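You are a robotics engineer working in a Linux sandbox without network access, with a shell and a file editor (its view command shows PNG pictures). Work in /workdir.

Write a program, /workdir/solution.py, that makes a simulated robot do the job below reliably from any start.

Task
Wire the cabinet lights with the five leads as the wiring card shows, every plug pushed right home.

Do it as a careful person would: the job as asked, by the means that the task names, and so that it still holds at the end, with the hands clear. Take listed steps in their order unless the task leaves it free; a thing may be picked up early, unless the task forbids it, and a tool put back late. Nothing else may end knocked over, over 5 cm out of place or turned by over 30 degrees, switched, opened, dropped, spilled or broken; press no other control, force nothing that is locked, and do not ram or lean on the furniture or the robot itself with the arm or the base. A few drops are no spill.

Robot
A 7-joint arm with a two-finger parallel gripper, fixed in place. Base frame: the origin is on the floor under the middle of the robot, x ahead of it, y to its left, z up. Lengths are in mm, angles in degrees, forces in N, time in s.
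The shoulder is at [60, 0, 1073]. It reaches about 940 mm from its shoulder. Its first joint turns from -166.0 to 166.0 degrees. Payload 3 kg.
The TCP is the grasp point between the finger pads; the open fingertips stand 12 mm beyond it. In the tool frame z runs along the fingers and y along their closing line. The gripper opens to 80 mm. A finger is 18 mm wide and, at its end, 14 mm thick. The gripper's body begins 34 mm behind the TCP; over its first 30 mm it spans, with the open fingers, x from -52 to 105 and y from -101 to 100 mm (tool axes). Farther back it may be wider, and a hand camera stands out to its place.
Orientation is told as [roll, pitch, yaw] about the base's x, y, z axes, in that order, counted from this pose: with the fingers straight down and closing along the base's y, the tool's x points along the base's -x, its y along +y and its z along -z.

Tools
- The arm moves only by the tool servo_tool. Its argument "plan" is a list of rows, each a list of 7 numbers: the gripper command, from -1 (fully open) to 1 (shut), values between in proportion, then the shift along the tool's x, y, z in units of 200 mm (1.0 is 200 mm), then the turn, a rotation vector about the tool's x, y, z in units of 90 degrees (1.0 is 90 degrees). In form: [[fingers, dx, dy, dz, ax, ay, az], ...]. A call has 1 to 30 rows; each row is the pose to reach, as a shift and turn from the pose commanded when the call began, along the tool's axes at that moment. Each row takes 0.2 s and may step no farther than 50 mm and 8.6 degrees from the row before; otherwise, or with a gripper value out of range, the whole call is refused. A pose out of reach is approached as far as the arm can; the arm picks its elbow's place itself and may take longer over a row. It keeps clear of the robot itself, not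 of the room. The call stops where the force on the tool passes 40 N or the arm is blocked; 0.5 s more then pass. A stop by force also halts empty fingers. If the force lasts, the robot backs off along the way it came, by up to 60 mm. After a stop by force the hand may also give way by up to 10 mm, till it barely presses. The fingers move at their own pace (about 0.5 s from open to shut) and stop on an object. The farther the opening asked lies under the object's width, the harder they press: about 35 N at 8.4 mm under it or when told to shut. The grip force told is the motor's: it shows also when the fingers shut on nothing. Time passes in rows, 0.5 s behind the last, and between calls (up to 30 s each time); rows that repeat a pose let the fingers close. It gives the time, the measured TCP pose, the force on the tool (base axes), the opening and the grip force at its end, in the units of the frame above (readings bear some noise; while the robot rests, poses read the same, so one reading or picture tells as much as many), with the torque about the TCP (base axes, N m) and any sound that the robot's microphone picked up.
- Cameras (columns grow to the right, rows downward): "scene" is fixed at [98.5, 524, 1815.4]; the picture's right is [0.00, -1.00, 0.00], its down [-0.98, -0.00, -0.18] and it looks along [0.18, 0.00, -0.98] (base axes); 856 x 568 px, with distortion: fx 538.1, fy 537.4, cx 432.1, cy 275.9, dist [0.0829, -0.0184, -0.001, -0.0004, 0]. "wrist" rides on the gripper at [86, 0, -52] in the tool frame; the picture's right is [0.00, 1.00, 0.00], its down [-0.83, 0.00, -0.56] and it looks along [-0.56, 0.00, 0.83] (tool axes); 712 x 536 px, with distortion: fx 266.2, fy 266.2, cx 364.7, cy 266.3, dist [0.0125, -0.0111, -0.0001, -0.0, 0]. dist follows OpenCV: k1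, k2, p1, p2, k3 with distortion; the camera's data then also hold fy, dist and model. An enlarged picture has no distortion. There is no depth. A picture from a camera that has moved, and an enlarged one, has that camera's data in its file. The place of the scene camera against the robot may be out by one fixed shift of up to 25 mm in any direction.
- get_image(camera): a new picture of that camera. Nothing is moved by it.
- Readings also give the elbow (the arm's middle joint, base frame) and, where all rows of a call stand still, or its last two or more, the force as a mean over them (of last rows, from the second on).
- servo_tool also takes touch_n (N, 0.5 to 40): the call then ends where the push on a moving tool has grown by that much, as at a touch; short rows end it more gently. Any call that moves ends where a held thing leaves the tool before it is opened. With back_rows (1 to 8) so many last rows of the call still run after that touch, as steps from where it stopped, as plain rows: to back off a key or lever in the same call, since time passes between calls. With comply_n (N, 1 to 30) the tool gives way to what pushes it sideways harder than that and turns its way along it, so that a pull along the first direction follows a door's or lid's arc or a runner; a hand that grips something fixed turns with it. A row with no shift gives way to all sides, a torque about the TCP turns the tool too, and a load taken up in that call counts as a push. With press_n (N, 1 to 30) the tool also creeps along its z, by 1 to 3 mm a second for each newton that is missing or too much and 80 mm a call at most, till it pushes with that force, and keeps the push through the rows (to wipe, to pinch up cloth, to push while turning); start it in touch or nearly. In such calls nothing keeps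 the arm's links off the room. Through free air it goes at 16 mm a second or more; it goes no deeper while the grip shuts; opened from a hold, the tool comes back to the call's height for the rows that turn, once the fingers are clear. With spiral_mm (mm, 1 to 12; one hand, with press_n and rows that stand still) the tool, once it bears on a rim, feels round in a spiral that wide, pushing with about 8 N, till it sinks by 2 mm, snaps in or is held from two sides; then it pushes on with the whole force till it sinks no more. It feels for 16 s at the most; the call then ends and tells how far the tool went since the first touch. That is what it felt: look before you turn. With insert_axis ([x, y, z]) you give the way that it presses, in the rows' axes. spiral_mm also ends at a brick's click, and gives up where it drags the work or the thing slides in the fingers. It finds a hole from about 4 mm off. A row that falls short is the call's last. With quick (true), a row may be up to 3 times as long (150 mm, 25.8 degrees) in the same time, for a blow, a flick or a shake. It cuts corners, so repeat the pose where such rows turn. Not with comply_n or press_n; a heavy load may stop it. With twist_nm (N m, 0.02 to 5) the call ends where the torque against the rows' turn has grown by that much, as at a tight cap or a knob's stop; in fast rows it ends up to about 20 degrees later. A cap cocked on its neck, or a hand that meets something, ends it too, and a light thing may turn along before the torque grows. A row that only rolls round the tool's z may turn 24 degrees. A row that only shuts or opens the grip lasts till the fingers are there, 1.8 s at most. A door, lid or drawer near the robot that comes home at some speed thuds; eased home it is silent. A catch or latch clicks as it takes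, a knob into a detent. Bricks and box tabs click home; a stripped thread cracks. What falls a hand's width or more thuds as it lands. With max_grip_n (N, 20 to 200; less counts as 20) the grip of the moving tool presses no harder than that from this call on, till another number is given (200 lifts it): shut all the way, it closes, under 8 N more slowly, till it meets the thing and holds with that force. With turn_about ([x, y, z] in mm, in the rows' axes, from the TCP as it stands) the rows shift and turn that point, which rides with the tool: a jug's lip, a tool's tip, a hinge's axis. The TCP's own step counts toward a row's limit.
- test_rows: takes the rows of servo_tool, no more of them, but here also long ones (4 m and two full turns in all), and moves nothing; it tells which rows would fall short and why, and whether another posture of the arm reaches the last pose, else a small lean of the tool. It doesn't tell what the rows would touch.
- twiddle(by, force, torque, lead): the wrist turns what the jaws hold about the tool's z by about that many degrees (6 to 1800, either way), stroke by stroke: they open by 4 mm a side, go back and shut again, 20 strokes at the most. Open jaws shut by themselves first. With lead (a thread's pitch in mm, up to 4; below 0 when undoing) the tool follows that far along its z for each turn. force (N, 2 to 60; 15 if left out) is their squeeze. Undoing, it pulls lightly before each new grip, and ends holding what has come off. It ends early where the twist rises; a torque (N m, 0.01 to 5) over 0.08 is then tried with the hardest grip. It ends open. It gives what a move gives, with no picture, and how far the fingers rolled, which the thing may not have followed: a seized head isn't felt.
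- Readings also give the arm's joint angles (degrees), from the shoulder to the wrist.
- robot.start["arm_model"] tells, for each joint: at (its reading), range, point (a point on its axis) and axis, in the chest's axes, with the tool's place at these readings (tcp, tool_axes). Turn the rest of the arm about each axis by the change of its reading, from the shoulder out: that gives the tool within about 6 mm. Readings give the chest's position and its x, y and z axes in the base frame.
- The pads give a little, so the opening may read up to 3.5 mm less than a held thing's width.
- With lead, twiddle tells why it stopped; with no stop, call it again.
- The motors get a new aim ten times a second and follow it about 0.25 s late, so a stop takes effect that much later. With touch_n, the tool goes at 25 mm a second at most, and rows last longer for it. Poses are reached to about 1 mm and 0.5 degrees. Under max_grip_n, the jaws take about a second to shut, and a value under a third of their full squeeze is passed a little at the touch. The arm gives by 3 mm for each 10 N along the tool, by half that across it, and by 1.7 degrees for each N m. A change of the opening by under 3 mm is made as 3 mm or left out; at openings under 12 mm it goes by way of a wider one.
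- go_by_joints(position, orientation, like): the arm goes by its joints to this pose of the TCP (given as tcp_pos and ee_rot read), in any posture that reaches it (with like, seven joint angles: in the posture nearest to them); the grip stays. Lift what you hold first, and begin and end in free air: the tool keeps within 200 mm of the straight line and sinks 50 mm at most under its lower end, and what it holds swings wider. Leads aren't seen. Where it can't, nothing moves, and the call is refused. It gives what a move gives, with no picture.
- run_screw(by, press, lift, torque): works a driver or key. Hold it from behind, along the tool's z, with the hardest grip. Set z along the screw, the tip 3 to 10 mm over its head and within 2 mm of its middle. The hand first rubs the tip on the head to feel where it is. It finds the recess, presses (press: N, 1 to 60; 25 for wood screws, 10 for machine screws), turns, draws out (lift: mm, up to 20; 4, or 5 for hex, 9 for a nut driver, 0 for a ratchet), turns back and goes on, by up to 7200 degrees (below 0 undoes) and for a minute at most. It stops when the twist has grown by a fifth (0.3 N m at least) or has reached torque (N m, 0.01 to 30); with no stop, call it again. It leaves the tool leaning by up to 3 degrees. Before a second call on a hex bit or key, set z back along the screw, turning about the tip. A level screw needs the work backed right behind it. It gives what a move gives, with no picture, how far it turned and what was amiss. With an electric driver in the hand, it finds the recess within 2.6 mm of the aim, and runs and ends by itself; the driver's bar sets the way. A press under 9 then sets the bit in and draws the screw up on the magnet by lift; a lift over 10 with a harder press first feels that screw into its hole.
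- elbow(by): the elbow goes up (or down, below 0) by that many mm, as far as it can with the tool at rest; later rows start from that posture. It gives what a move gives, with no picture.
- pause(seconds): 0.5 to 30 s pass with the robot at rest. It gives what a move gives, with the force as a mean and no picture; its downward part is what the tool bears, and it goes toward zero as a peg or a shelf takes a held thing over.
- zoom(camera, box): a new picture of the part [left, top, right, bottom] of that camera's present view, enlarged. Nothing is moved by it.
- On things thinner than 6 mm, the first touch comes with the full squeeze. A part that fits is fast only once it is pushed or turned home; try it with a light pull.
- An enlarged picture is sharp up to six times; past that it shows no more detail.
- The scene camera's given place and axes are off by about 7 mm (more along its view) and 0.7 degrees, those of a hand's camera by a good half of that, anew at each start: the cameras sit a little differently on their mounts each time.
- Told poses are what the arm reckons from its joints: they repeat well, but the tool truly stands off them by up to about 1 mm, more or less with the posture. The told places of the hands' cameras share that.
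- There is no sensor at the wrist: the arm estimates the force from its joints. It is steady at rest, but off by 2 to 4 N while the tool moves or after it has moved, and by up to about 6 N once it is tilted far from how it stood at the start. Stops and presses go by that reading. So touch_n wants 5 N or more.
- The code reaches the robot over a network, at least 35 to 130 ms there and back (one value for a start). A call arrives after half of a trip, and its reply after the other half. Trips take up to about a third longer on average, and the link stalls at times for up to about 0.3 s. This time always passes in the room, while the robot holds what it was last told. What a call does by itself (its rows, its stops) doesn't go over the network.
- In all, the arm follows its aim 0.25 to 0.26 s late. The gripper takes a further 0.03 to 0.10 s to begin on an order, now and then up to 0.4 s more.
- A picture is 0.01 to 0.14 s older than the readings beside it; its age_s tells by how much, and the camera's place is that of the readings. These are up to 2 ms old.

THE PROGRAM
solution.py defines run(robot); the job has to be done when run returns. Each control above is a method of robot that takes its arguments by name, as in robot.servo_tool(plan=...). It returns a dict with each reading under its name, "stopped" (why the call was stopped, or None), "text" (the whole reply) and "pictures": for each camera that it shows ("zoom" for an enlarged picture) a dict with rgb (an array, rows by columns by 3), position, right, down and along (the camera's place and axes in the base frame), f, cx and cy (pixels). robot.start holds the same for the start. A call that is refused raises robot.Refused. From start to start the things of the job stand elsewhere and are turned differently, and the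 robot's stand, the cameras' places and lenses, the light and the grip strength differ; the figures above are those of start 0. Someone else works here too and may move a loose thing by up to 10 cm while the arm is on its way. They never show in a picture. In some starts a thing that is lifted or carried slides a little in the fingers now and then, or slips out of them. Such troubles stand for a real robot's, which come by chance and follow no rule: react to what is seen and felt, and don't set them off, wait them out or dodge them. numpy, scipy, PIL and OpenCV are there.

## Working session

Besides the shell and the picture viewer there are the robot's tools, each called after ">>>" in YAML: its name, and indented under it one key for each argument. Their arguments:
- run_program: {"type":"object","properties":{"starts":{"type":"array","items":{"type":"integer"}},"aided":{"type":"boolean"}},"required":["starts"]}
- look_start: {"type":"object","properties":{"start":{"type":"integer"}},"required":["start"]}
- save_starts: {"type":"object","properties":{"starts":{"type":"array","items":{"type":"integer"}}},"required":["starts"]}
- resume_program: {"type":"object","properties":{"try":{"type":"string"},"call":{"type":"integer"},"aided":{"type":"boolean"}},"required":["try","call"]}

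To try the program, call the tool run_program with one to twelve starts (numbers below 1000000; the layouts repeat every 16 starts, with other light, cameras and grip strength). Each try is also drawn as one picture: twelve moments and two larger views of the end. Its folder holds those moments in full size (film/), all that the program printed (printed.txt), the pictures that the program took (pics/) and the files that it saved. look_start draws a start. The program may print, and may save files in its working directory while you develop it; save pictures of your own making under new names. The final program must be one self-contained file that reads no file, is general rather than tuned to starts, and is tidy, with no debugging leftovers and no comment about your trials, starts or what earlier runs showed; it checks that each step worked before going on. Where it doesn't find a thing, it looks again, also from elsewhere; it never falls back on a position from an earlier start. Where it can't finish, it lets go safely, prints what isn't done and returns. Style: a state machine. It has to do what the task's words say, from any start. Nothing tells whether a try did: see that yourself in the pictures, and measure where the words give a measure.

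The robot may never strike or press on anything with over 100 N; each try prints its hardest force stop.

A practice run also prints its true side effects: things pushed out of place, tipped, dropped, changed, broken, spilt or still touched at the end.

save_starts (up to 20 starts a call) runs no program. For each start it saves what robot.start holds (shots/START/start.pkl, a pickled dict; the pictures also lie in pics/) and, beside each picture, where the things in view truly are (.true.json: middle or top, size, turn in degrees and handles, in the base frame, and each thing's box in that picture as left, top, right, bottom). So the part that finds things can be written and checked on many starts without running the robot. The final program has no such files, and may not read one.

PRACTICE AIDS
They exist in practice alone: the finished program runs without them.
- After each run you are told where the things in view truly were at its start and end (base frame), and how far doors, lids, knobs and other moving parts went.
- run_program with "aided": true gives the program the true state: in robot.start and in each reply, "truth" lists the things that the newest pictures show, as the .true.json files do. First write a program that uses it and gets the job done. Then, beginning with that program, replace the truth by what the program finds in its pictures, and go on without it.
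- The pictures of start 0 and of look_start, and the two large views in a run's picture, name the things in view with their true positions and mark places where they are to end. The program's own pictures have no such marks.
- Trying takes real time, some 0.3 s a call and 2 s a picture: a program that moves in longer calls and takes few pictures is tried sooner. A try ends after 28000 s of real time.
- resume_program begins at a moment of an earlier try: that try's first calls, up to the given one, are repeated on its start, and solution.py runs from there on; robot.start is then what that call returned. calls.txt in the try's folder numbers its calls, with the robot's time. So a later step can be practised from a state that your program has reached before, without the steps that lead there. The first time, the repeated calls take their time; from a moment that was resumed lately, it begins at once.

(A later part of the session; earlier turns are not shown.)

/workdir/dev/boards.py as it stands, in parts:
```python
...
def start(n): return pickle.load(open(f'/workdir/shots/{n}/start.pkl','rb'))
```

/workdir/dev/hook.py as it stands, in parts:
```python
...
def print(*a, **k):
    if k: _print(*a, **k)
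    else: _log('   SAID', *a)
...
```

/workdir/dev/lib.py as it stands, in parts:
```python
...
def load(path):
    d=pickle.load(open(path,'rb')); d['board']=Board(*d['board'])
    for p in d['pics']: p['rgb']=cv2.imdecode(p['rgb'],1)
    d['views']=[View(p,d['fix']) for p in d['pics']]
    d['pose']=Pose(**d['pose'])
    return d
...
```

```bash
cd /workdir && grep -n "UNTWIST\|\] survey\|\] pick" runs/026_start192007/log.txt | cut -c1-260; grep -n -B8 -A6 "held thing left" runs/*/log.txt | cut -c1-220; grep -n UNTWIST runs/0{19,22,23,24,25}*/log.txt | cut -c1-330; python3 -c "
import pickle,glob
s=pickle.load(open(sorted(glob.glob('/workdir/shots/*/start.pkl'))[0],'rb')); print(s['arm_model'])"
```

```text
6:#18 t=26 [2.0, 19.0, 20.0, 132.0, -4.0, 28.0, -58.0] survey
16:#27 t=46 [-4.0, 16.0, 20.0, 151.0, -22.0, 15.0, 102.0] pick
39:#45 t=92 [-10.0, 32.0, 31.0, 122.0, -31.0, 33.0, -3.0] survey
49:#55 t=106 [-9.0, 29.0, 30.0, 132.0, -33.0, 26.0, -0.0] pick
56:#63 t=124 [-2.0, 21.0, 38.0, 137.0, -27.0, 29.0, 13.0] survey
66:#72 t=139 [0.0, 30.0, 32.0, 131.0, -34.0, 28.0, -16.0] pick
81:#84 t=161 [11.0, 26.0, 28.0, 132.0, -26.0, 28.0, 15.0] survey
90:#93 t=175 [-15.0, 26.0, 16.0, 132.0, -17.0, 24.0, 28.0] pick
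104:#105 t=206 [3.0, 28.0, 32.0, 129.0, -29.0, 31.0, 13.0] survey
113:#114 t=220 [-22.0, 22.0, 24.0, 141.0, -27.0, 20.0, 75.0] pick
120:#122 t=237 [-31.0, 34.0, 43.0, 120.0, -36.0, 40.0, 4.0] survey
134:#137 t=264 [12.0, 8.0, 40.0, 169.0, -44.0, 7.0, -36.0] survey
148:#152 t=293 [23.0, 6.0, 31.0, 171.0, -35.0, 6.0, -46.0] survey
162:#167 t=321 [42.0, 4.0, 17.0, 172.0, -19.0, 4.0, -52.0] survey
176:#182 t=347 [36.0, 5.0, 22.0, 171.0, -22.0, 5.0, -52.0] survey
190:#197 t=375 [29.0, 5.0, 28.0, 171.0, -27.0, 5.0, -48.0] survey
204:#212 t=402 [31.0, 5.0, 25.0, 171.0, -28.0, 5.0, -48.0] survey
215:#229 t=432 [55.0, 22.0, -4.0, 138.0, 4.0, 21.0, 115.0] pick
229:#242 t=463 [42.0, 22.0, 4.0, 132.0, -4.0, 25.0, 3.0] survey
240:#260 t=490 [50.0, 9.0, -2.0, 164.0, 1.0, 7.0, 118.0] pick
261:#277 t=522 [28.0, 25.0, 1.0, 127.0, -2.0, 30.0, -14.0] survey
274:#293 t=547 [56.0, 4.0, 8.0, 172.0, -4.0, 4.0, -64.0] survey
286:#308 t=572 [44.0, 4.0, 16.0, 172.0, -18.0, 4.0, -55.0] survey
299:#324 t=598 [32.0, 4.0, 25.0, 172.0, -24.0, 5.0, -54.0] survey
312:#346 t=633 [-2.0, 18.0, 20.0, 148.0, -23.0, 16.0, 31.0] survey
325:#362 t=658 [27.0, 5.0, 28.0, 171.0, -33.0, 5.0, -44.0] survey
338:#377 t=684 [17.0, 7.0, 38.0, 170.0, -39.0, 6.0, -40.0] survey
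349:#398 t=724 [32.0, 30.0, 37.0, 136.0, -44.0, 26.0, -28.0] survey
359:#416 t=751 [-50.0, -35.0, 127.0, 138.0, 57.0, 33.0, 74.0] pick
366:#424 t=765 [-58.0, -23.0, 130.0, 139.0, 36.0, 31.0, 9.0] survey
367:   UNTWIST [48.9, -10.5, -9.3, 118.0, -3.3, 89.9, -4.8] [404.4, 269.0, 1136.9] {'position': [404.9, 268.5, 1136.9], 'orientation': [0.1, 17.7, 45.2], 'like': [37.94075641991547, 0.0, 0.0, 116.7, 0.0, 95.3, 14.4]}
376:#442 t=792 [58.0, 19.0, 7.0, 143.0, -7.0, 18.0, 76.0] pick
391:#454 t=815 [43.0, 25.0, 13.0, 130.0, -13.0, 26.0, 22.0] survey
400:#472 t=841 [54.0, 10.0, -2.0, 162.0, 3.0, 9.0, 116.0] pick
414:#484 t=865 [45.0, 23.0, 4.0, 132.0, -4.0, 26.0, 8.0] survey
427:#504 t=894 [28.0, 18.0, -5.0, 148.0, 8.0, 14.0, 2.0] survey
440:#524 t=922 [25.0, 16.0, -2.0, 152.0, 3.0, 12.0, 30.0] survey
451:#546 t=955 [35.0, 16.0, -11.0, 153.0, 15.0, 12.0, 38.0] survey
459:#559 t=977 [54.0, 13.0, -20.0, 160.0, 31.0, 9.0, 44.0] survey
466:#568 t=990 [57.0, 26.0, -34.0, 137.0, 50.0, 26.0, -22.0] pick
473:#576 t=1004 [60.0, 23.0, -41.0, 134.0, 38.0, 31.0, -25.0] survey
481:#589 t=1027 [64.0, 25.0, -37.0, 144.0, 45.0, 22.0, 47.0] survey
488:#598 t=1041 [146.0, -45.0, -132.0, 117.0, -52.0, 42.0, 43.0] pick
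502:#610 t=1060 [141.0, -55.0, -121.0, 109.0, -60.0, 55.0, 5.0] survey
508:#619 t=1072 [124.0, 37.0, -39.0, 122.0, 42.0, 35.0, 85.0] pick
522:#631 t=1096 [98.0, 33.0, -28.0, 119.0, 26.0, 36.0, 6.0] survey
528:#642 t=1113 [164.0, -59.0, -107.0, 147.0, -85.0, 56.0, -154.0] pick
535:#650 t=1127 [162.0, -69.0, -97.0, 145.0, -84.0, 69.0, -98.0] survey
541:#661 t=1146 [154.0, -82.0, -102.0, 146.0, -96.0, 77.0, -155.0] pick
583:#708 t=1232 [160.0, -82.0, -104.0, 136.0, -100.0, 73.0, 74.0] survey
589:#717 t=1243 [164.0, -85.0, -101.0, 131.0, -94.0, 78.0, 74.0] pick
631:#764 t=1340 [160.0, -84.0, -102.0, 135.0, -98.0, 76.0, 71.0] survey
637:#773 t=1352 [164.0, -84.0, -101.0, 131.0, -92.0, 78.0, 74.0] pick
681:#819 t=1439 [160.0, -83.0, -103.0, 136.0, -100.0, 74.0, 72.0] survey
691:#832 t=1460 [163.0, -86.0, -103.0, 137.0, -98.0, 78.0, -48.0] survey
698:#846 t=1485 [162.0, -83.0, -103.0, 140.0, -96.0, 77.0, -49.0] survey
704:#855 t=1499 [104.0, 23.0, -33.0, 142.0, 36.0, 21.0, 56.0] pick
718:#867 t=1520 [88.0, 27.0, -24.0, 128.0, 23.0, 27.0, 1.0] survey
runs/026_start192007/log.txt-442-   lead c4 L168 r[-90.0, -154.1, -26.0] h15 d0 s0.88 | r[-105.8, -98.7, -26.0] h15 d0 s0.87
runs/026_start192007/log.txt-443-   lead c90 L285 w[307.0, -13.0, 0.0] h90 d-0 s1.00 [splitter C] | w[460.0, -61.6, -26.0] h54 d-0 s0.00
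runs/026_start192007/log.txt-444-#536 t=937 choose
runs/026_start192007/log.txt-445-   TUG white [[410.0, -147.0, 0.0], [410.0, -177.0, -50.0]] c15.2
runs/026_start192007/log.txt-446-#536 t=937 tug
runs/026_start192007/log.txt-447-   cable ([-0.1, 0.2, 0.0], 6.0)
runs/026_start192007/log.txt-448-      #541 stopped=stopped in row 5: touch heard=None F=[-0.2, -1.0, 0.7] w=16.1
runs/026_start192007/log.txt-449-   shut 2.1 23.2 [-1.9, -1.0, 3.1] t 948.2
runs/026_start192007/log.txt:450:      #543 stopped=stopped in row 11: the held thing left the tool heard=None F=[0.4, 0.0, 2.0] w=0.0
runs/026_start192007/log.txt-451-#546 t=955 [35.0, 16.0, -11.0, 153.0, 15.0, 12.0, 38.0] survey
runs/026_start192007/log.txt-452-   lead c4 L168 r[-90.0, -154.2, -26.0] h15 d0 s0.86 | r[-105.8, -98.8, -26.0] h15 d0 s0.86
runs/026_start192007/log.txt-453-   lead c7 L321 w[472.0, -56.2, -26.0] h56 d-0 s0.64 | w[307.0, -13.0, 0.0] h90 d-0 s1.00 [splitter C]
runs/026_start192007/log.txt-454-#550 t=960 choose
runs/026_start192007/log.txt-455-   TUG white [[388.0, -166.0, 0.0], [358.0, -196.0, -50.0]] c6.0
runs/026_start192007/log.txt-456-#550 t=960 tug
runs/019_start117399/log.txt:170:   UNTWIST [48.6, -10.2, -9.2, 117.8, -3.2, 90.6, -5.0] [404.0, 267.3, 1135.8] {'position': [404.5, 267.0, 1136.3], 'orientation': [0.3, 18.2, 45.2], 'like': [38.00669035331687, 0.0, 0.0, 116.9, 0.0, 94.6, 11.8]}
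runs/019_start173567/log.txt:159:   UNTWIST [42.2, -2.3, 2.9, 108.9, -0.4, 91.2, -0.1] [401.3, 339.8, 1137.4] {'position': [400.9, 340.0, 1137.2], 'orientation': [-0.2, 17.7, 44.9], 'like': [44.761398703750366, 0.0, 0.0, 108.8, 0.0, 92.3, 10.4]}
runs/019_start50001/log.txt:126:   UNTWIST [48.8, -1.8, -4.0, 108.4, -0.4, 91.6, 0.0] [403.2, 339.4, 1136.8] {'position': [403.7, 339.2, 1136.9], 'orientation': [-0.1, 18.1, 45.0], 'like': [44.77676579293358, 0.0, 0.0, 108.2, 0.0, 92.4, 8.5]}
runs/022_start173567/log.txt:193:   UNTWIST [27.7, -2.5, 16.9, 109.1, 0.1, 91.2, -1.1] [401.7, 338.5, 1137.1] {'position': [401.5, 338.7, 1137.0], 'orientation': [-0.2, 18.1, 45.3], 'like': [44.74066622396147, 0.0, 0.0, 108.5, 0.0, 93.1, 11.3]}
runs/022_start180002/log.txt:136:   UNTWIST [48.8, 7.2, 0.8, 97.3, 1.4, 93.2, 4.3] [402.9, 410.1, 1135.5] {'position': [402.8, 410.2, 1135.6], 'orientation': [0.0, 17.9, 45.1], 'like': [50.06654954112834, 0.0, 0.0, 96.3, 0.0, 97.5, -12.3]}
runs/022_start180007/log.txt:209:   UNTWIST [48.3, -10.4, -8.4, 118.1, -3.1, 90.0, -4.0] [402.0, 271.1, 1135.6] {'position': [401.8, 271.1, 1135.9], 'orientation': [-0.3, 17.7, 44.7], 'like': [38.31175454742948, 0.0, 0.0, 117.3, 0.0, 94.1, 13.1]}
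runs/022_start180031/log.txt:81:   UNTWIST [33.5, -2.3, 10.9, 108.9, 0.5, 91.1, -0.7] [402.8, 339.1, 1137.0] {'position': [403.0, 338.9, 1137.1], 'orientation': [0.2, 18.0, 45.1], 'like': [44.81348030959947, 0.0, 0.0, 108.5, 0.0, 92.3, -9.0]}
runs/022_start180031/log.txt:160:   UNTWIST [43.6, -1.7, 1.3, 108.1, -0.1, 91.9, -0.3] [402.7, 340.9, 1137.6] {'position': [402.8, 340.6, 1137.4], 'orientation': [0.1, 18.2, 45.0], 'like': [44.81348030959947, 0.0, 0.0, 108.0, 0.0, 92.7, 8.9]}
runs/023_start173567/log.txt:204:   UNTWIST [30.8, -2.3, 13.7, 108.7, 0.4, 91.4, -0.8] [402.8, 338.7, 1138.6] {'position': [402.3, 338.7, 1138.5], 'orientation': [0.0, 17.7, 45.1], 'like': [44.74147399771211, 0.0, 0.0, 108.6, 0.0, 92.1, -8.9]}
runs/023_start180007/log.txt:180:   UNTWIST [48.8, -10.2, -9.0, 117.9, -3.0, 90.0, -4.5] [403.7, 270.9, 1135.8] {'position': [403.9, 270.7, 1135.8], 'orientation': [0.0, 17.9, 45.1], 'like': [38.2963388537797, 0.0, 0.0, 117.0, 0.0, 93.7, 11.0]}
runs/023_start190001/log.txt:117:   UNTWIST [44.9, -2.1, 0.0, 108.7, -0.3, 91.4, 0.0] [402.6, 339.5, 1136.9] {'position': [402.8, 339.5, 1136.5], 'orientation': [0.0, 18.0, 45.1], 'like': [44.77873870325017, 0.0, 0.0, 108.5, 0.0, 92.3, 8.6]}
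runs/024_start191003/log.txt:79:   UNTWIST [29.4, -1.8, 20.0, 108.2, 2.2, 91.3, 3.8] [369.5, 374.1, 1137.4] {'position': [369.4, 374.2, 1137.6], 'orientation': [0.2, 18.0, 45.3], 'like': [50.40428783487614, 0.0, 0.0, 107.9, 0.0, 92.0, -1.3]}
runs/025_start203/log.txt:58:   UNTWIST [30.3, -1.3, 19.4, 107.7, 1.6, 91.9, 4.8] [369.5, 374.9, 1136.6] {'position': [369.1, 374.7, 1136.8], 'orientation': [-0.2, 18.3, 44.7], 'like': [50.43446689369618, 0.0, 0.0, 107.5, 0.0, 93.1, 17.4]}
{'at': [53.29, -10.84, 40.45, 128.17, 8.13, 60.3, 89.16], 'range': [[-164.0, 164.0], [-99.0, 99.0], [-164.0, 164.0], [6.0, 174.0], [-164.0, 164.0], [-33.0, 179.0], [-209.0, 119.0]], 'point': [[60.0, 0.0, 0.0], [60.0, 0.0, 0.0], [24.5, -47.6, 310.4], [18.4, 33.8, 322.2], [11.9, 408.1, 203.3], [11.9, 408.1, 203.3], [13.1, 496.2, 96.4]], 'axis': [[0.0, 0.0, 1.0], [-0.8017, 0.5978, 0.0], [-0.1124, -0.1508, 0.9822], [-0.9909, -0.056, -0.122], [0.0118, 0.8691, -0.4944], [-0.9999, 0.0141, 0.0009], [-0.0009, 0.0011, -1.0]], 'slides': [False, False, False, False, False, False, False], 'tcp': [13.0, 496.3, -3.6], 'tool_axes': [[-1.0, -0.0006, 0.0009], [-0.0006, 1.0, 0.0011], [-0.0009, 0.0011, -1.0]]}
```

>>> resume_program:
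  try: "026_start192004"
  call: 279

```text
start 192004: the program ran to its end; ended at 510 s after 9 calls; force stops 0; side effects: none; picture: runs/027_start192004/film.png
truly, at the start (base frame, mm): red lead middle [38.0, 768.0, 743.0]; red plug middle [105.0, 751.0, 747.0], turned -129.0 degrees; red plug middle [69.0, 706.0, 747.0], turned -129.0 degrees; blue lead middle [204.0, 566.0, 743.0]; blue plug middle [273.0, 569.0, 747.0], turned -112.0 degrees; blue plug middle [252.0, 515.0, 747.0], turned -112.0 degrees; white lead middle [326.0, 593.0, 743.0]; white plug middle [403.0, 525.0, 747.0], turned -148.0 degrees; white plug middle [354.0, 495.0, 747.0], turned -148.0 degrees; white lead middle [341.0, 387.0, 743.0]; white plug middle [443.0, 389.0, 747.0], turned -105.0 degrees; white plug middle [428.0, 333.0, 747.0], turned -105.0 degrees; white lead middle [721.0, 312.0, 743.0]; white plug middle [822.0, 292.0, 747.0], turned -155.0 degrees; white plug middle [769.0, 268.0, 747.0], turned -155.0 degrees
truly, at the end (base frame, mm): red lead middle [38.0, 768.0, 743.0]; red plug middle [105.0, 751.0, 747.0], turned -129.0 degrees; red plug middle [69.0, 706.0, 747.0], turned -129.0 degrees; blue plug middle [348.0, 666.0, 773.0], turned -45.0 degrees; white lead middle [415.0, 471.0, 756.0]; white plug middle [535.0, 479.0, 773.0], turned -45.0 degrees; white lead middle [517.0, 400.0, 762.0]; white plug middle [647.0, 365.0, 774.0], turned -46.0 degrees; white lead middle [559.0, 358.0, 761.0]; white plug middle [650.0, 365.0, 747.0], turned -147.0 degrees; white plug middle [592.0, 422.0, 773.0], turned -45.0 degrees; wiring card middle [693.0, 741.0, 873.0], turned -43.0 degrees
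{'stopped': None, 'clock': 502.1, 'tcp_pos': [594.1, 332.8, 790.7], 'ee_rot': [1.2, -1.2, -13.1], 'wrist_force': [1.1, 1.0, -1.0], 'moment': [-0.07, 0.15, -0.17], 'gripper_width': 12.2, 'finger_force': 0.0, 'joint angles': [32.0, 37.6, -0.1, 109.7, 0.1, 31.1, 44.9], 'elbow': [279.1, 136.8, 1273.1], "joints allow a turn about the tool's z of": [110.0, -290.0], 'chest position': [-0.0, 0.1, 1073.1], 'chest axes': [[1.0, 0.0, 0.0], [0.0, 1.0, 0.0], [0.0, 0.0, 1.0]]}
up stopped in row 5: the force on the tool changed by as much as was asked; the commanded pose now lies on the row's line, as far along as the tool got [595.0, 332.6, 806.2] [0.2, 1.6, -1.7] [-0.05, 0.11, -0.06] 12.2
down None [594.5, 332.6, 790.9] [0.0, 0.5, 0.5] [-0.05, -0.04, 0.09] 12.2
open None [594.5, 332.6, 790.9] [0.2, 0.5, 0.6] [-0.04, -0.03, 0.08] 50.0
up None [594.7, 332.7, 860.8] [0.4, 1.2, -0.6] [-0.13, 0.03, -0.17] 50.0
```

```bash
cd /workdir && ls && ls src dev runs | head -120 && wc -l src/*.py && cat build.sh
```

```text
build.sh
dev
log.txt
pics
runs
shots
solution.py
src
start0
dev:
a.png
b.png
base.py
boards.py
brief.sh
cards.py
ends.py
exp_survey.py
fault.py
held_set.py
heldstat.py
hook.py
lib.py
mkpreset.py
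old
sheet.py
sim.py
surv.py
t1.py
t10.py
t11.py
t12.py
t13.py
t14.py
t15.py
t16.py
t17.py
t18.py
t19.py
t2.py
t20.py
t21.py
t22.py
t23.py
t3.py
t30.py
t31.py
t32.pkl
t32.py
t32.txt
t33.py
t34.py
t35.py
t36.py
t37.py
t4.py
t5.py
t6.py
t7.py
t8.py
t9.py
util.py
x0.npy

runs:
002_start1
003_start0
004_start0
005_start0
006_start0
008_start13
008_start14
008_start7
008_start8
009_start0
009_start14
009_start8
010_start13
010_start4
010_start7
010_start8
011_start1
011_start2
011_start3
011_start5
011_start6
011_start9
012_start1
012_start10
012_start11
012_start12
012_start15
012_start9
013_start10014
013_start1008
013_start2002
013_start3011
013_start4004
013_start5013
013_start6006
013_start7015
013_start8008
013_start9005
017_start2002
018_start200
018_start2002
018_start201
018_start202
018_start203
018_start7015
019_start106166
019_start117399
019_start128632
019_start139865
019_start151098
019_start162333
019_start173567
019_start50001
019_start61234
019_start72467
019_start83700
019_start94933
020_start173567
021_start173567
022_start173567
022_start180000
022_start180002
022_start180003
022_start180004
   174 src/10_core.py
   125 src/20_board.py
   314 src/30_plugs.py
   183 src/40_leads.py
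   184 src/50_arm.py
   208 src/60_grips.py
   332 src/70_plan.py
   449 src/80_job.py
  1969 total
#!/bin/sh
cd /workdir && cat src/[1-8]*.py > solution.py && if [ "$1" != final ]; then cat dev/hook.py >> solution.py; fi && python -c "import ast;ast.parse(open('solution.py').read())"
```

```bash
cd /workdir && cat src/10*.py src/20*.py
```

```text
"""Wire the cabinet lights: red, blue and three white leads, as the wiring card shows."""
import collections
import contextlib
import functools
import itertools
import math

import cv2
import numpy as np
from scipy import ndimage
from scipy.optimize import least_squares
from scipy.spatial import cKDTree
from scipy.spatial.transform import Rotation

UP = np.array([0.0, 0.0, 1.0])
FINGERS_DOWN = np.diag([-1.0, 1.0, -1.0])
SHOULDER = np.array([60.0, 0.0, 1073.0])

# The kit, in the board's frame: the origin is the driver's socket, x runs along the row of
# sockets, y into the sockets and z up.
SOCKETS = {'driver OUT': 0.0, 'dimmer IN': 80.0, 'dimmer OUT': 120.0, 'splitter IN': 193.0,
           'splitter A': 231.0, 'splitter B': 269.0, 'splitter C': 307.0,
           'light A': 385.0, 'light B': 465.0, 'light C': 545.0}
WIRING = [('red', 'driver OUT', 'dimmer IN'), ('blue', 'dimmer OUT', 'splitter IN'),
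          ('white', 'splitter A', 'light A'), ('white', 'splitter B', 'light B'),
          ('white', 'splitter C', 'light C')]
TABLE_Z = -33.0
BOARD_BOX = ((-125.0, -2.0, TABLE_Z), (615.0, 148.0, -15.0))
MODULE_BOXES = [((-90.0, 0.0, -15.0), (30.0, 50.0, 15.0)), ((60.0, 0.0, -15.0), (140.0, 50.0, 15.0)),
                ((170.0, 0.0, -15.0), (330.0, 50.0, 15.0))]
for _x in (385.0, 465.0, 545.0):
    MODULE_BOXES += [((_x - 15, 0.0, -15.0), (_x + 15, 28.0, 15.0)),
                     ((_x - 35, 24.0, -15.0), (_x + 35, 93.0, 18.0))]
BENCH_HEIGHT = 740.0  # only aims the first look; the sockets then give the true height


class Trouble(Exception):
    """A step did not work out."""


def mate(socket):
    return next(b if a == socket else a for _, a, b in WIRING if socket in (a, b))


# ---------------------------------------------------------------------------------- geometry

def unit(v):
    return v / max(np.linalg.norm(v), 1e-9)


def ramp(value, zero, one):
    return np.clip((value - zero) / (one - zero), 0, 1)


def wrap(degrees):
    return (degrees + 180.0) % 360.0 - 180.0


def heading(v):
    return math.degrees(math.atan2(v[1], v[0]))


def level(degrees):
    """The level unit vector with this heading."""
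    return np.array([math.cos(math.radians(degrees)), math.sin(math.radians(degrees)), 0.0])


def turn(vector):
    return Rotation.from_rotvec(vector, degrees=True).as_matrix()


def turn_between(a, b):
    """The rotation vector, in a's own axes and in degrees, that takes frame a to frame b."""
    return Rotation.from_matrix(a.T @ b).as_rotvec(degrees=True)


def frame(yaw, pitch=0.0, roll=0.0):
    """Axes whose x has this heading and dips by pitch."""
    return Rotation.from_euler('xyz', [roll, pitch, yaw], degrees=True).as_matrix()


def box_corners(box):
    return np.array(list(itertools.product(*zip(*box))), float)


def box_distances(points, boxes):
    """How far each point is from the nearest box; below 0 inside."""
    low, high = np.moveaxis(np.array(boxes, float)[..., :points.shape[-1]], 1, 0)
    return np.maximum(low - points[..., None, :], points[..., None, :] - high).max(-1).min(-1)


class Board:
    """The board's frame in the robot's base frame."""

    def __init__(self, origin, yaw):
        self.origin = np.array(origin, float)
        self.yaw = yaw  # heading of the way into the sockets
        self.axes = frame(yaw - 90.0)

    def world(self, points):
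        return self.origin + np.asarray(points, float) @ self.axes.T

    def local(self, points):
        return (np.asarray(points, float) - self.origin) @ self.axes

    def socket(self, name):
        return self.world([SOCKETS[name], 0.0, 0.0])

    @property
    def table(self):
        return self.origin[2] + TABLE_Z


class View:
    """A picture with its camera; fix corrects the camera's told place and axes."""

    def __init__(self, picture, fix=None):
        self.picture = picture
        self.rgb = picture['rgb']
        left, _, right = np.linalg.svd(np.array([picture['right'], picture['down'], picture['along']], float))
        self.axes = left @ right
        self.eye = np.array(picture['position'], float)
        if fix is not None:
            self.eye = self.eye + fix[:3] @ self.axes
            self.axes = turn(fix[3:]) @ self.axes
        self.f = picture['f']
        self.matrix = np.array([[self.f, 0, picture['cx']], [0, picture.get('fy') or self.f, picture['cy']], [0, 0, 1]])
        dist = picture.get('dist')
        self.dist = np.zeros(5) if dist is None else np.array(dist, float)

    def project(self, points):
        c = (np.asarray(points, float) - self.eye) @ self.axes.T
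        depth = np.maximum(c[..., 2], 1e-3)
        x, y = c[..., 0] / depth, c[..., 1] / depth
        if self.dist.any():
            k1, k2, p1, p2, k3 = self.dist
            r2 = np.minimum(x * x + y * y, 4.0)
            gain = 1 + r2 * (k1 + r2 * (k2 + r2 * k3))
            x, y = (x * gain + 2 * p1 * x * y + p2 * (r2 + 2 * x * x),
                    y * gain + p1 * (r2 + 2 * y * y) + 2 * p2 * x * y)
        k = self.matrix
        return np.stack([k[0, 0] * x + k[0, 2], k[1, 1] * y + k[1, 2]], -1)

    def rays(self, pixels):
        flat = cv2.undistortPoints(np.asarray(pixels, float).reshape(-1, 1, 2), self.matrix, self.dist)[:, 0]
        rays = np.c_[flat, np.ones(len(flat))] @ self.axes
        return (rays / np.linalg.norm(rays, axis=1, keepdims=True)).reshape(np.shape(pixels)[:-1] + (3,))

    def mm_per_pixel(self, point):
        return ((point - self.eye) @ self.axes[2]) / self.f

    def inside(self, pixels, margin=1):
        rows, cols = self.rgb.shape[:2]
        return ((pixels[..., 0] >= margin) & (pixels[..., 0] <= cols - 1 - margin)
                & (pixels[..., 1] >= margin) & (pixels[..., 1] <= rows - 1 - margin))

    def resample(self, points):
        """The colours seen at a grid of points, and which of the points are in the picture."""
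        pixels = np.clip(self.project(points), -1e4, 1e4).astype(np.float32)
        colours = cv2.remap(self.rgb.astype(np.float32), pixels[..., 0], pixels[..., 1], cv2.INTER_LINEAR,
                            borderMode=cv2.BORDER_REPLICATE)
        return colours, self.inside(pixels)


def plane_grid(origin, across, down, xs, ys):
    return origin + xs[None, :, None] * across + ys[:, None, None] * down


def local_peaks(score, size, floor):
    """Row and column of each local maximum over floor, the highest first."""
    rows, cols = np.nonzero((score == ndimage.maximum_filter(score, size)) & (score > floor))
    order = np.argsort(-score[rows, cols])
    return list(zip(rows[order], cols[order]))


# ------------------------------------------------------------------------- finding the board

def spot_board(view, tried=()):
    """The board's rough place, from its pale green outline and bright modules, and how well that fits.

    Places that were tried in vain count less.
    """
    step = 8.0
    span, reach = np.arange(-1200, 1201, step), np.arange(-424, 425, step)
    middle = np.mean(BOARD_BOX, axis=0) * [1.0, 1.0, 0.0]
    grid = plane_grid((BENCH_HEIGHT - TABLE_Z) * UP, level(0), level(90), span, span)
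    colours, seen = view.resample(grid + BOARD_BOX[1][2] * UP)
    near = np.linalg.norm((grid - SHOULDER)[..., :2], axis=-1) < 900
    if not (seen & near).any():
        return None, 0.0
    red, green, blue = np.moveaxis(cv2.GaussianBlur(colours, (0, 0), 0.6), -1, 0)
    light = (red + green + blue) / 3 + 15
    tint, shade = (image - np.median(image[seen & near]) for image in ((green - (red + blue) / 2) / light, np.log(light)))
    pale_green, bright = ramp(tint, 0.005, 0.035) * ramp(shade, -0.45, -0.15) * seen, ramp(shade, 0.1, 0.4) * seen
    doubt = sum(0.2 * (np.linalg.norm(grid - board.world(middle), axis=-1) < 200) for board in tried)

    def contrast(image, inside, outside):
        kernel = inside / inside.sum() - outside / outside.sum()
        return cv2.filter2D(image.astype(np.float32), -1, kernel.astype(np.float32), borderType=cv2.BORDER_CONSTANT)

    best = (None, 0.0)
    for yaw in range(-180, 180, 3):
        local = (plane_grid(np.zeros(3), level(0), level(90), reach, reach) @ frame(yaw - 90.0) + middle)[..., :2]
        off_board, modules = box_distances(local, [BOARD_BOX]), box_distances(local, MODULE_BOXES) < 0
        painted = (off_board < 0) & ~modules
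        score = (contrast(pale_green, painted, (off_board < 35) & ~painted)
                 + 0.5 * contrast(bright, modules, (off_board > 0) & (off_board < 60)) - doubt)
        score *= near & ((grid - SHOULDER) @ level(yaw) > 150)
        if score.max() > best[1]:
            place = grid[np.unravel_index(score.argmax(), score.shape)]
            best = (Board(place - frame(yaw - 90.0) @ middle, float(yaw)), float(score.max()))
    return best


def dark_spots(view, board, xs, zs, floor=0.22):
    """Round dark spots on the plane of the sockets, the clearest first, as points on that plane."""
    step = xs[1] - xs[0]
    colours, seen = view.resample(plane_grid(board.origin, board.axes[:, 0], UP, xs, zs))
    shade = np.log(colours.mean(2) + 8)
    x, z = np.meshgrid(*[np.arange(-6.5, 6.51, step)] * 2)
    radius, angle = np.hypot(x, z), np.arctan2(z, x)

    def mean_over(mask):
        return cv2.filter2D(shade, -1, (mask / mask.sum()).astype(np.float32))

    rim = (radius > 4) & (radius < 6.2)
    sides = np.array([mean_over(rim & (np.cos(angle - k * np.pi / 3) > 0.85)) for k in range(6)])
    sides -= mean_over(radius < 2.9)
    score, weakest = sides.mean(0), sides.min(0)
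    seen = ndimage.minimum_filter(seen, int(12 / step), mode='constant')
    spots = []
    for i, j in local_peaks(score, int(6 / step), floor):
        if seen[i, j] and weakest[i, j] > max(floor, 0.5 * score[i, j]):
            fine = [(a - c) / min(2 * (a - 2 * b + c), -1e-9) for a, b, c in (score[i, j - 1:j + 2], score[i - 1:i + 2, j])]
            spots.append(board.world([xs[j] + fine[0] * step, 0.0, zs[i] + fine[1] * step]))
    return spots


def spot_socket(view, board, name, within):
    """Where the view shows this socket's hole on the plane of the sockets, or None."""
    span = np.arange(-within - 7, within + 7.01, 0.25)
    expected = board.socket(name)
    spots = [p for p in dark_spots(view, board, SOCKETS[name] + span, span) if np.linalg.norm(p - expected) < within]
    return spots[0] if spots else None


def match_sockets(view, rough):
    """The board's place from the pattern of its holes in one view, or None."""
    spots = dark_spots(view, rough, np.arange(-130, 680, 0.5), np.arange(-90, 90, 0.5))[:60]
    if len(spots) < 6:
        return None
    spots = np.array(spots)
    pixels, along = view.project(spots), rough.local(spots)[:, 0]
    rays = spots - view.eye
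    rays /= -rays[:, 2:]
    offsets = np.array(list(SOCKETS.values()))
    row = offsets[:, None] * np.array([1.0, 0.0, 0.0])
    tree, best = cKDTree(pixels), (0.0, None)
    for a, b in itertools.combinations(offsets, 2):
        if b - a < 220:
            continue
        for i, j in itertools.product(np.nonzero(abs(along - a) < 90)[0], np.nonzero(abs(along - b) < 90)[0]):
            span = rays[j] - rays[i]
            drop = (b - a) / max(np.linalg.norm(span), 1e-6)
            board = Board(view.eye + rays[i] * drop - a * unit(span), heading(span) + 90.0)
            if abs(wrap(board.yaw - rough.yaw)) < 12 and np.linalg.norm(board.origin - rough.origin) < 150:
                miss = tree.query(view.project(board.world(row)))[0] * view.mm_per_pixel(board.world(row[5]))
                score = np.clip(1 - (miss / 3.0) ** 2, 0, None).sum()
                if score > best[0]:
                    best = (score, board)
    return best[1] if best[0] > 6.5 else None


def adjust(pictures, board):
    """The board's place and the hand camera's correction that fit the holes in all the pictures."""
    fix = np.zeros(6)
    for within in (13.0, 4.0):
        sightings = []
        for picture in pictures:
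            view = View(picture, fix)
            found = {name: spot_socket(view, board, name, within) for name in SOCKETS
                     if unit(board.socket(name) - view.eye) @ board.axes[:, 1] > 0.45}
            found = {name: spot for name, spot in found.items() if spot is not None}
            if found:
                spots = np.array(list(found.values()))
                sightings.append((picture, [[SOCKETS[name], 0, 0] for name in found], view.project(spots),
                                  view.mm_per_pixel(spots)[:, None]))
        if len(sightings) < 4:
            raise Trouble('too few views show the sockets')

        def misses(x):
            trial = Board(x[:3], x[3])
            return np.concatenate([((View(picture, x[4:]).project(trial.world(local)) - pixels) * scale).ravel()
                                   for picture, local, pixels, scale in sightings] + [x[4:7] / 15, x[7:] / 3])

        result = least_squares(misses, np.r_[board.origin, board.yaw, fix], loss='cauchy', f_scale=0.7 if within < 5 else 2.0)
        board, fix = Board(result.x[:3], result.x[3]), result.x[4:]
    return board, fix, float(np.percentile(abs(result.fun), 80))
```

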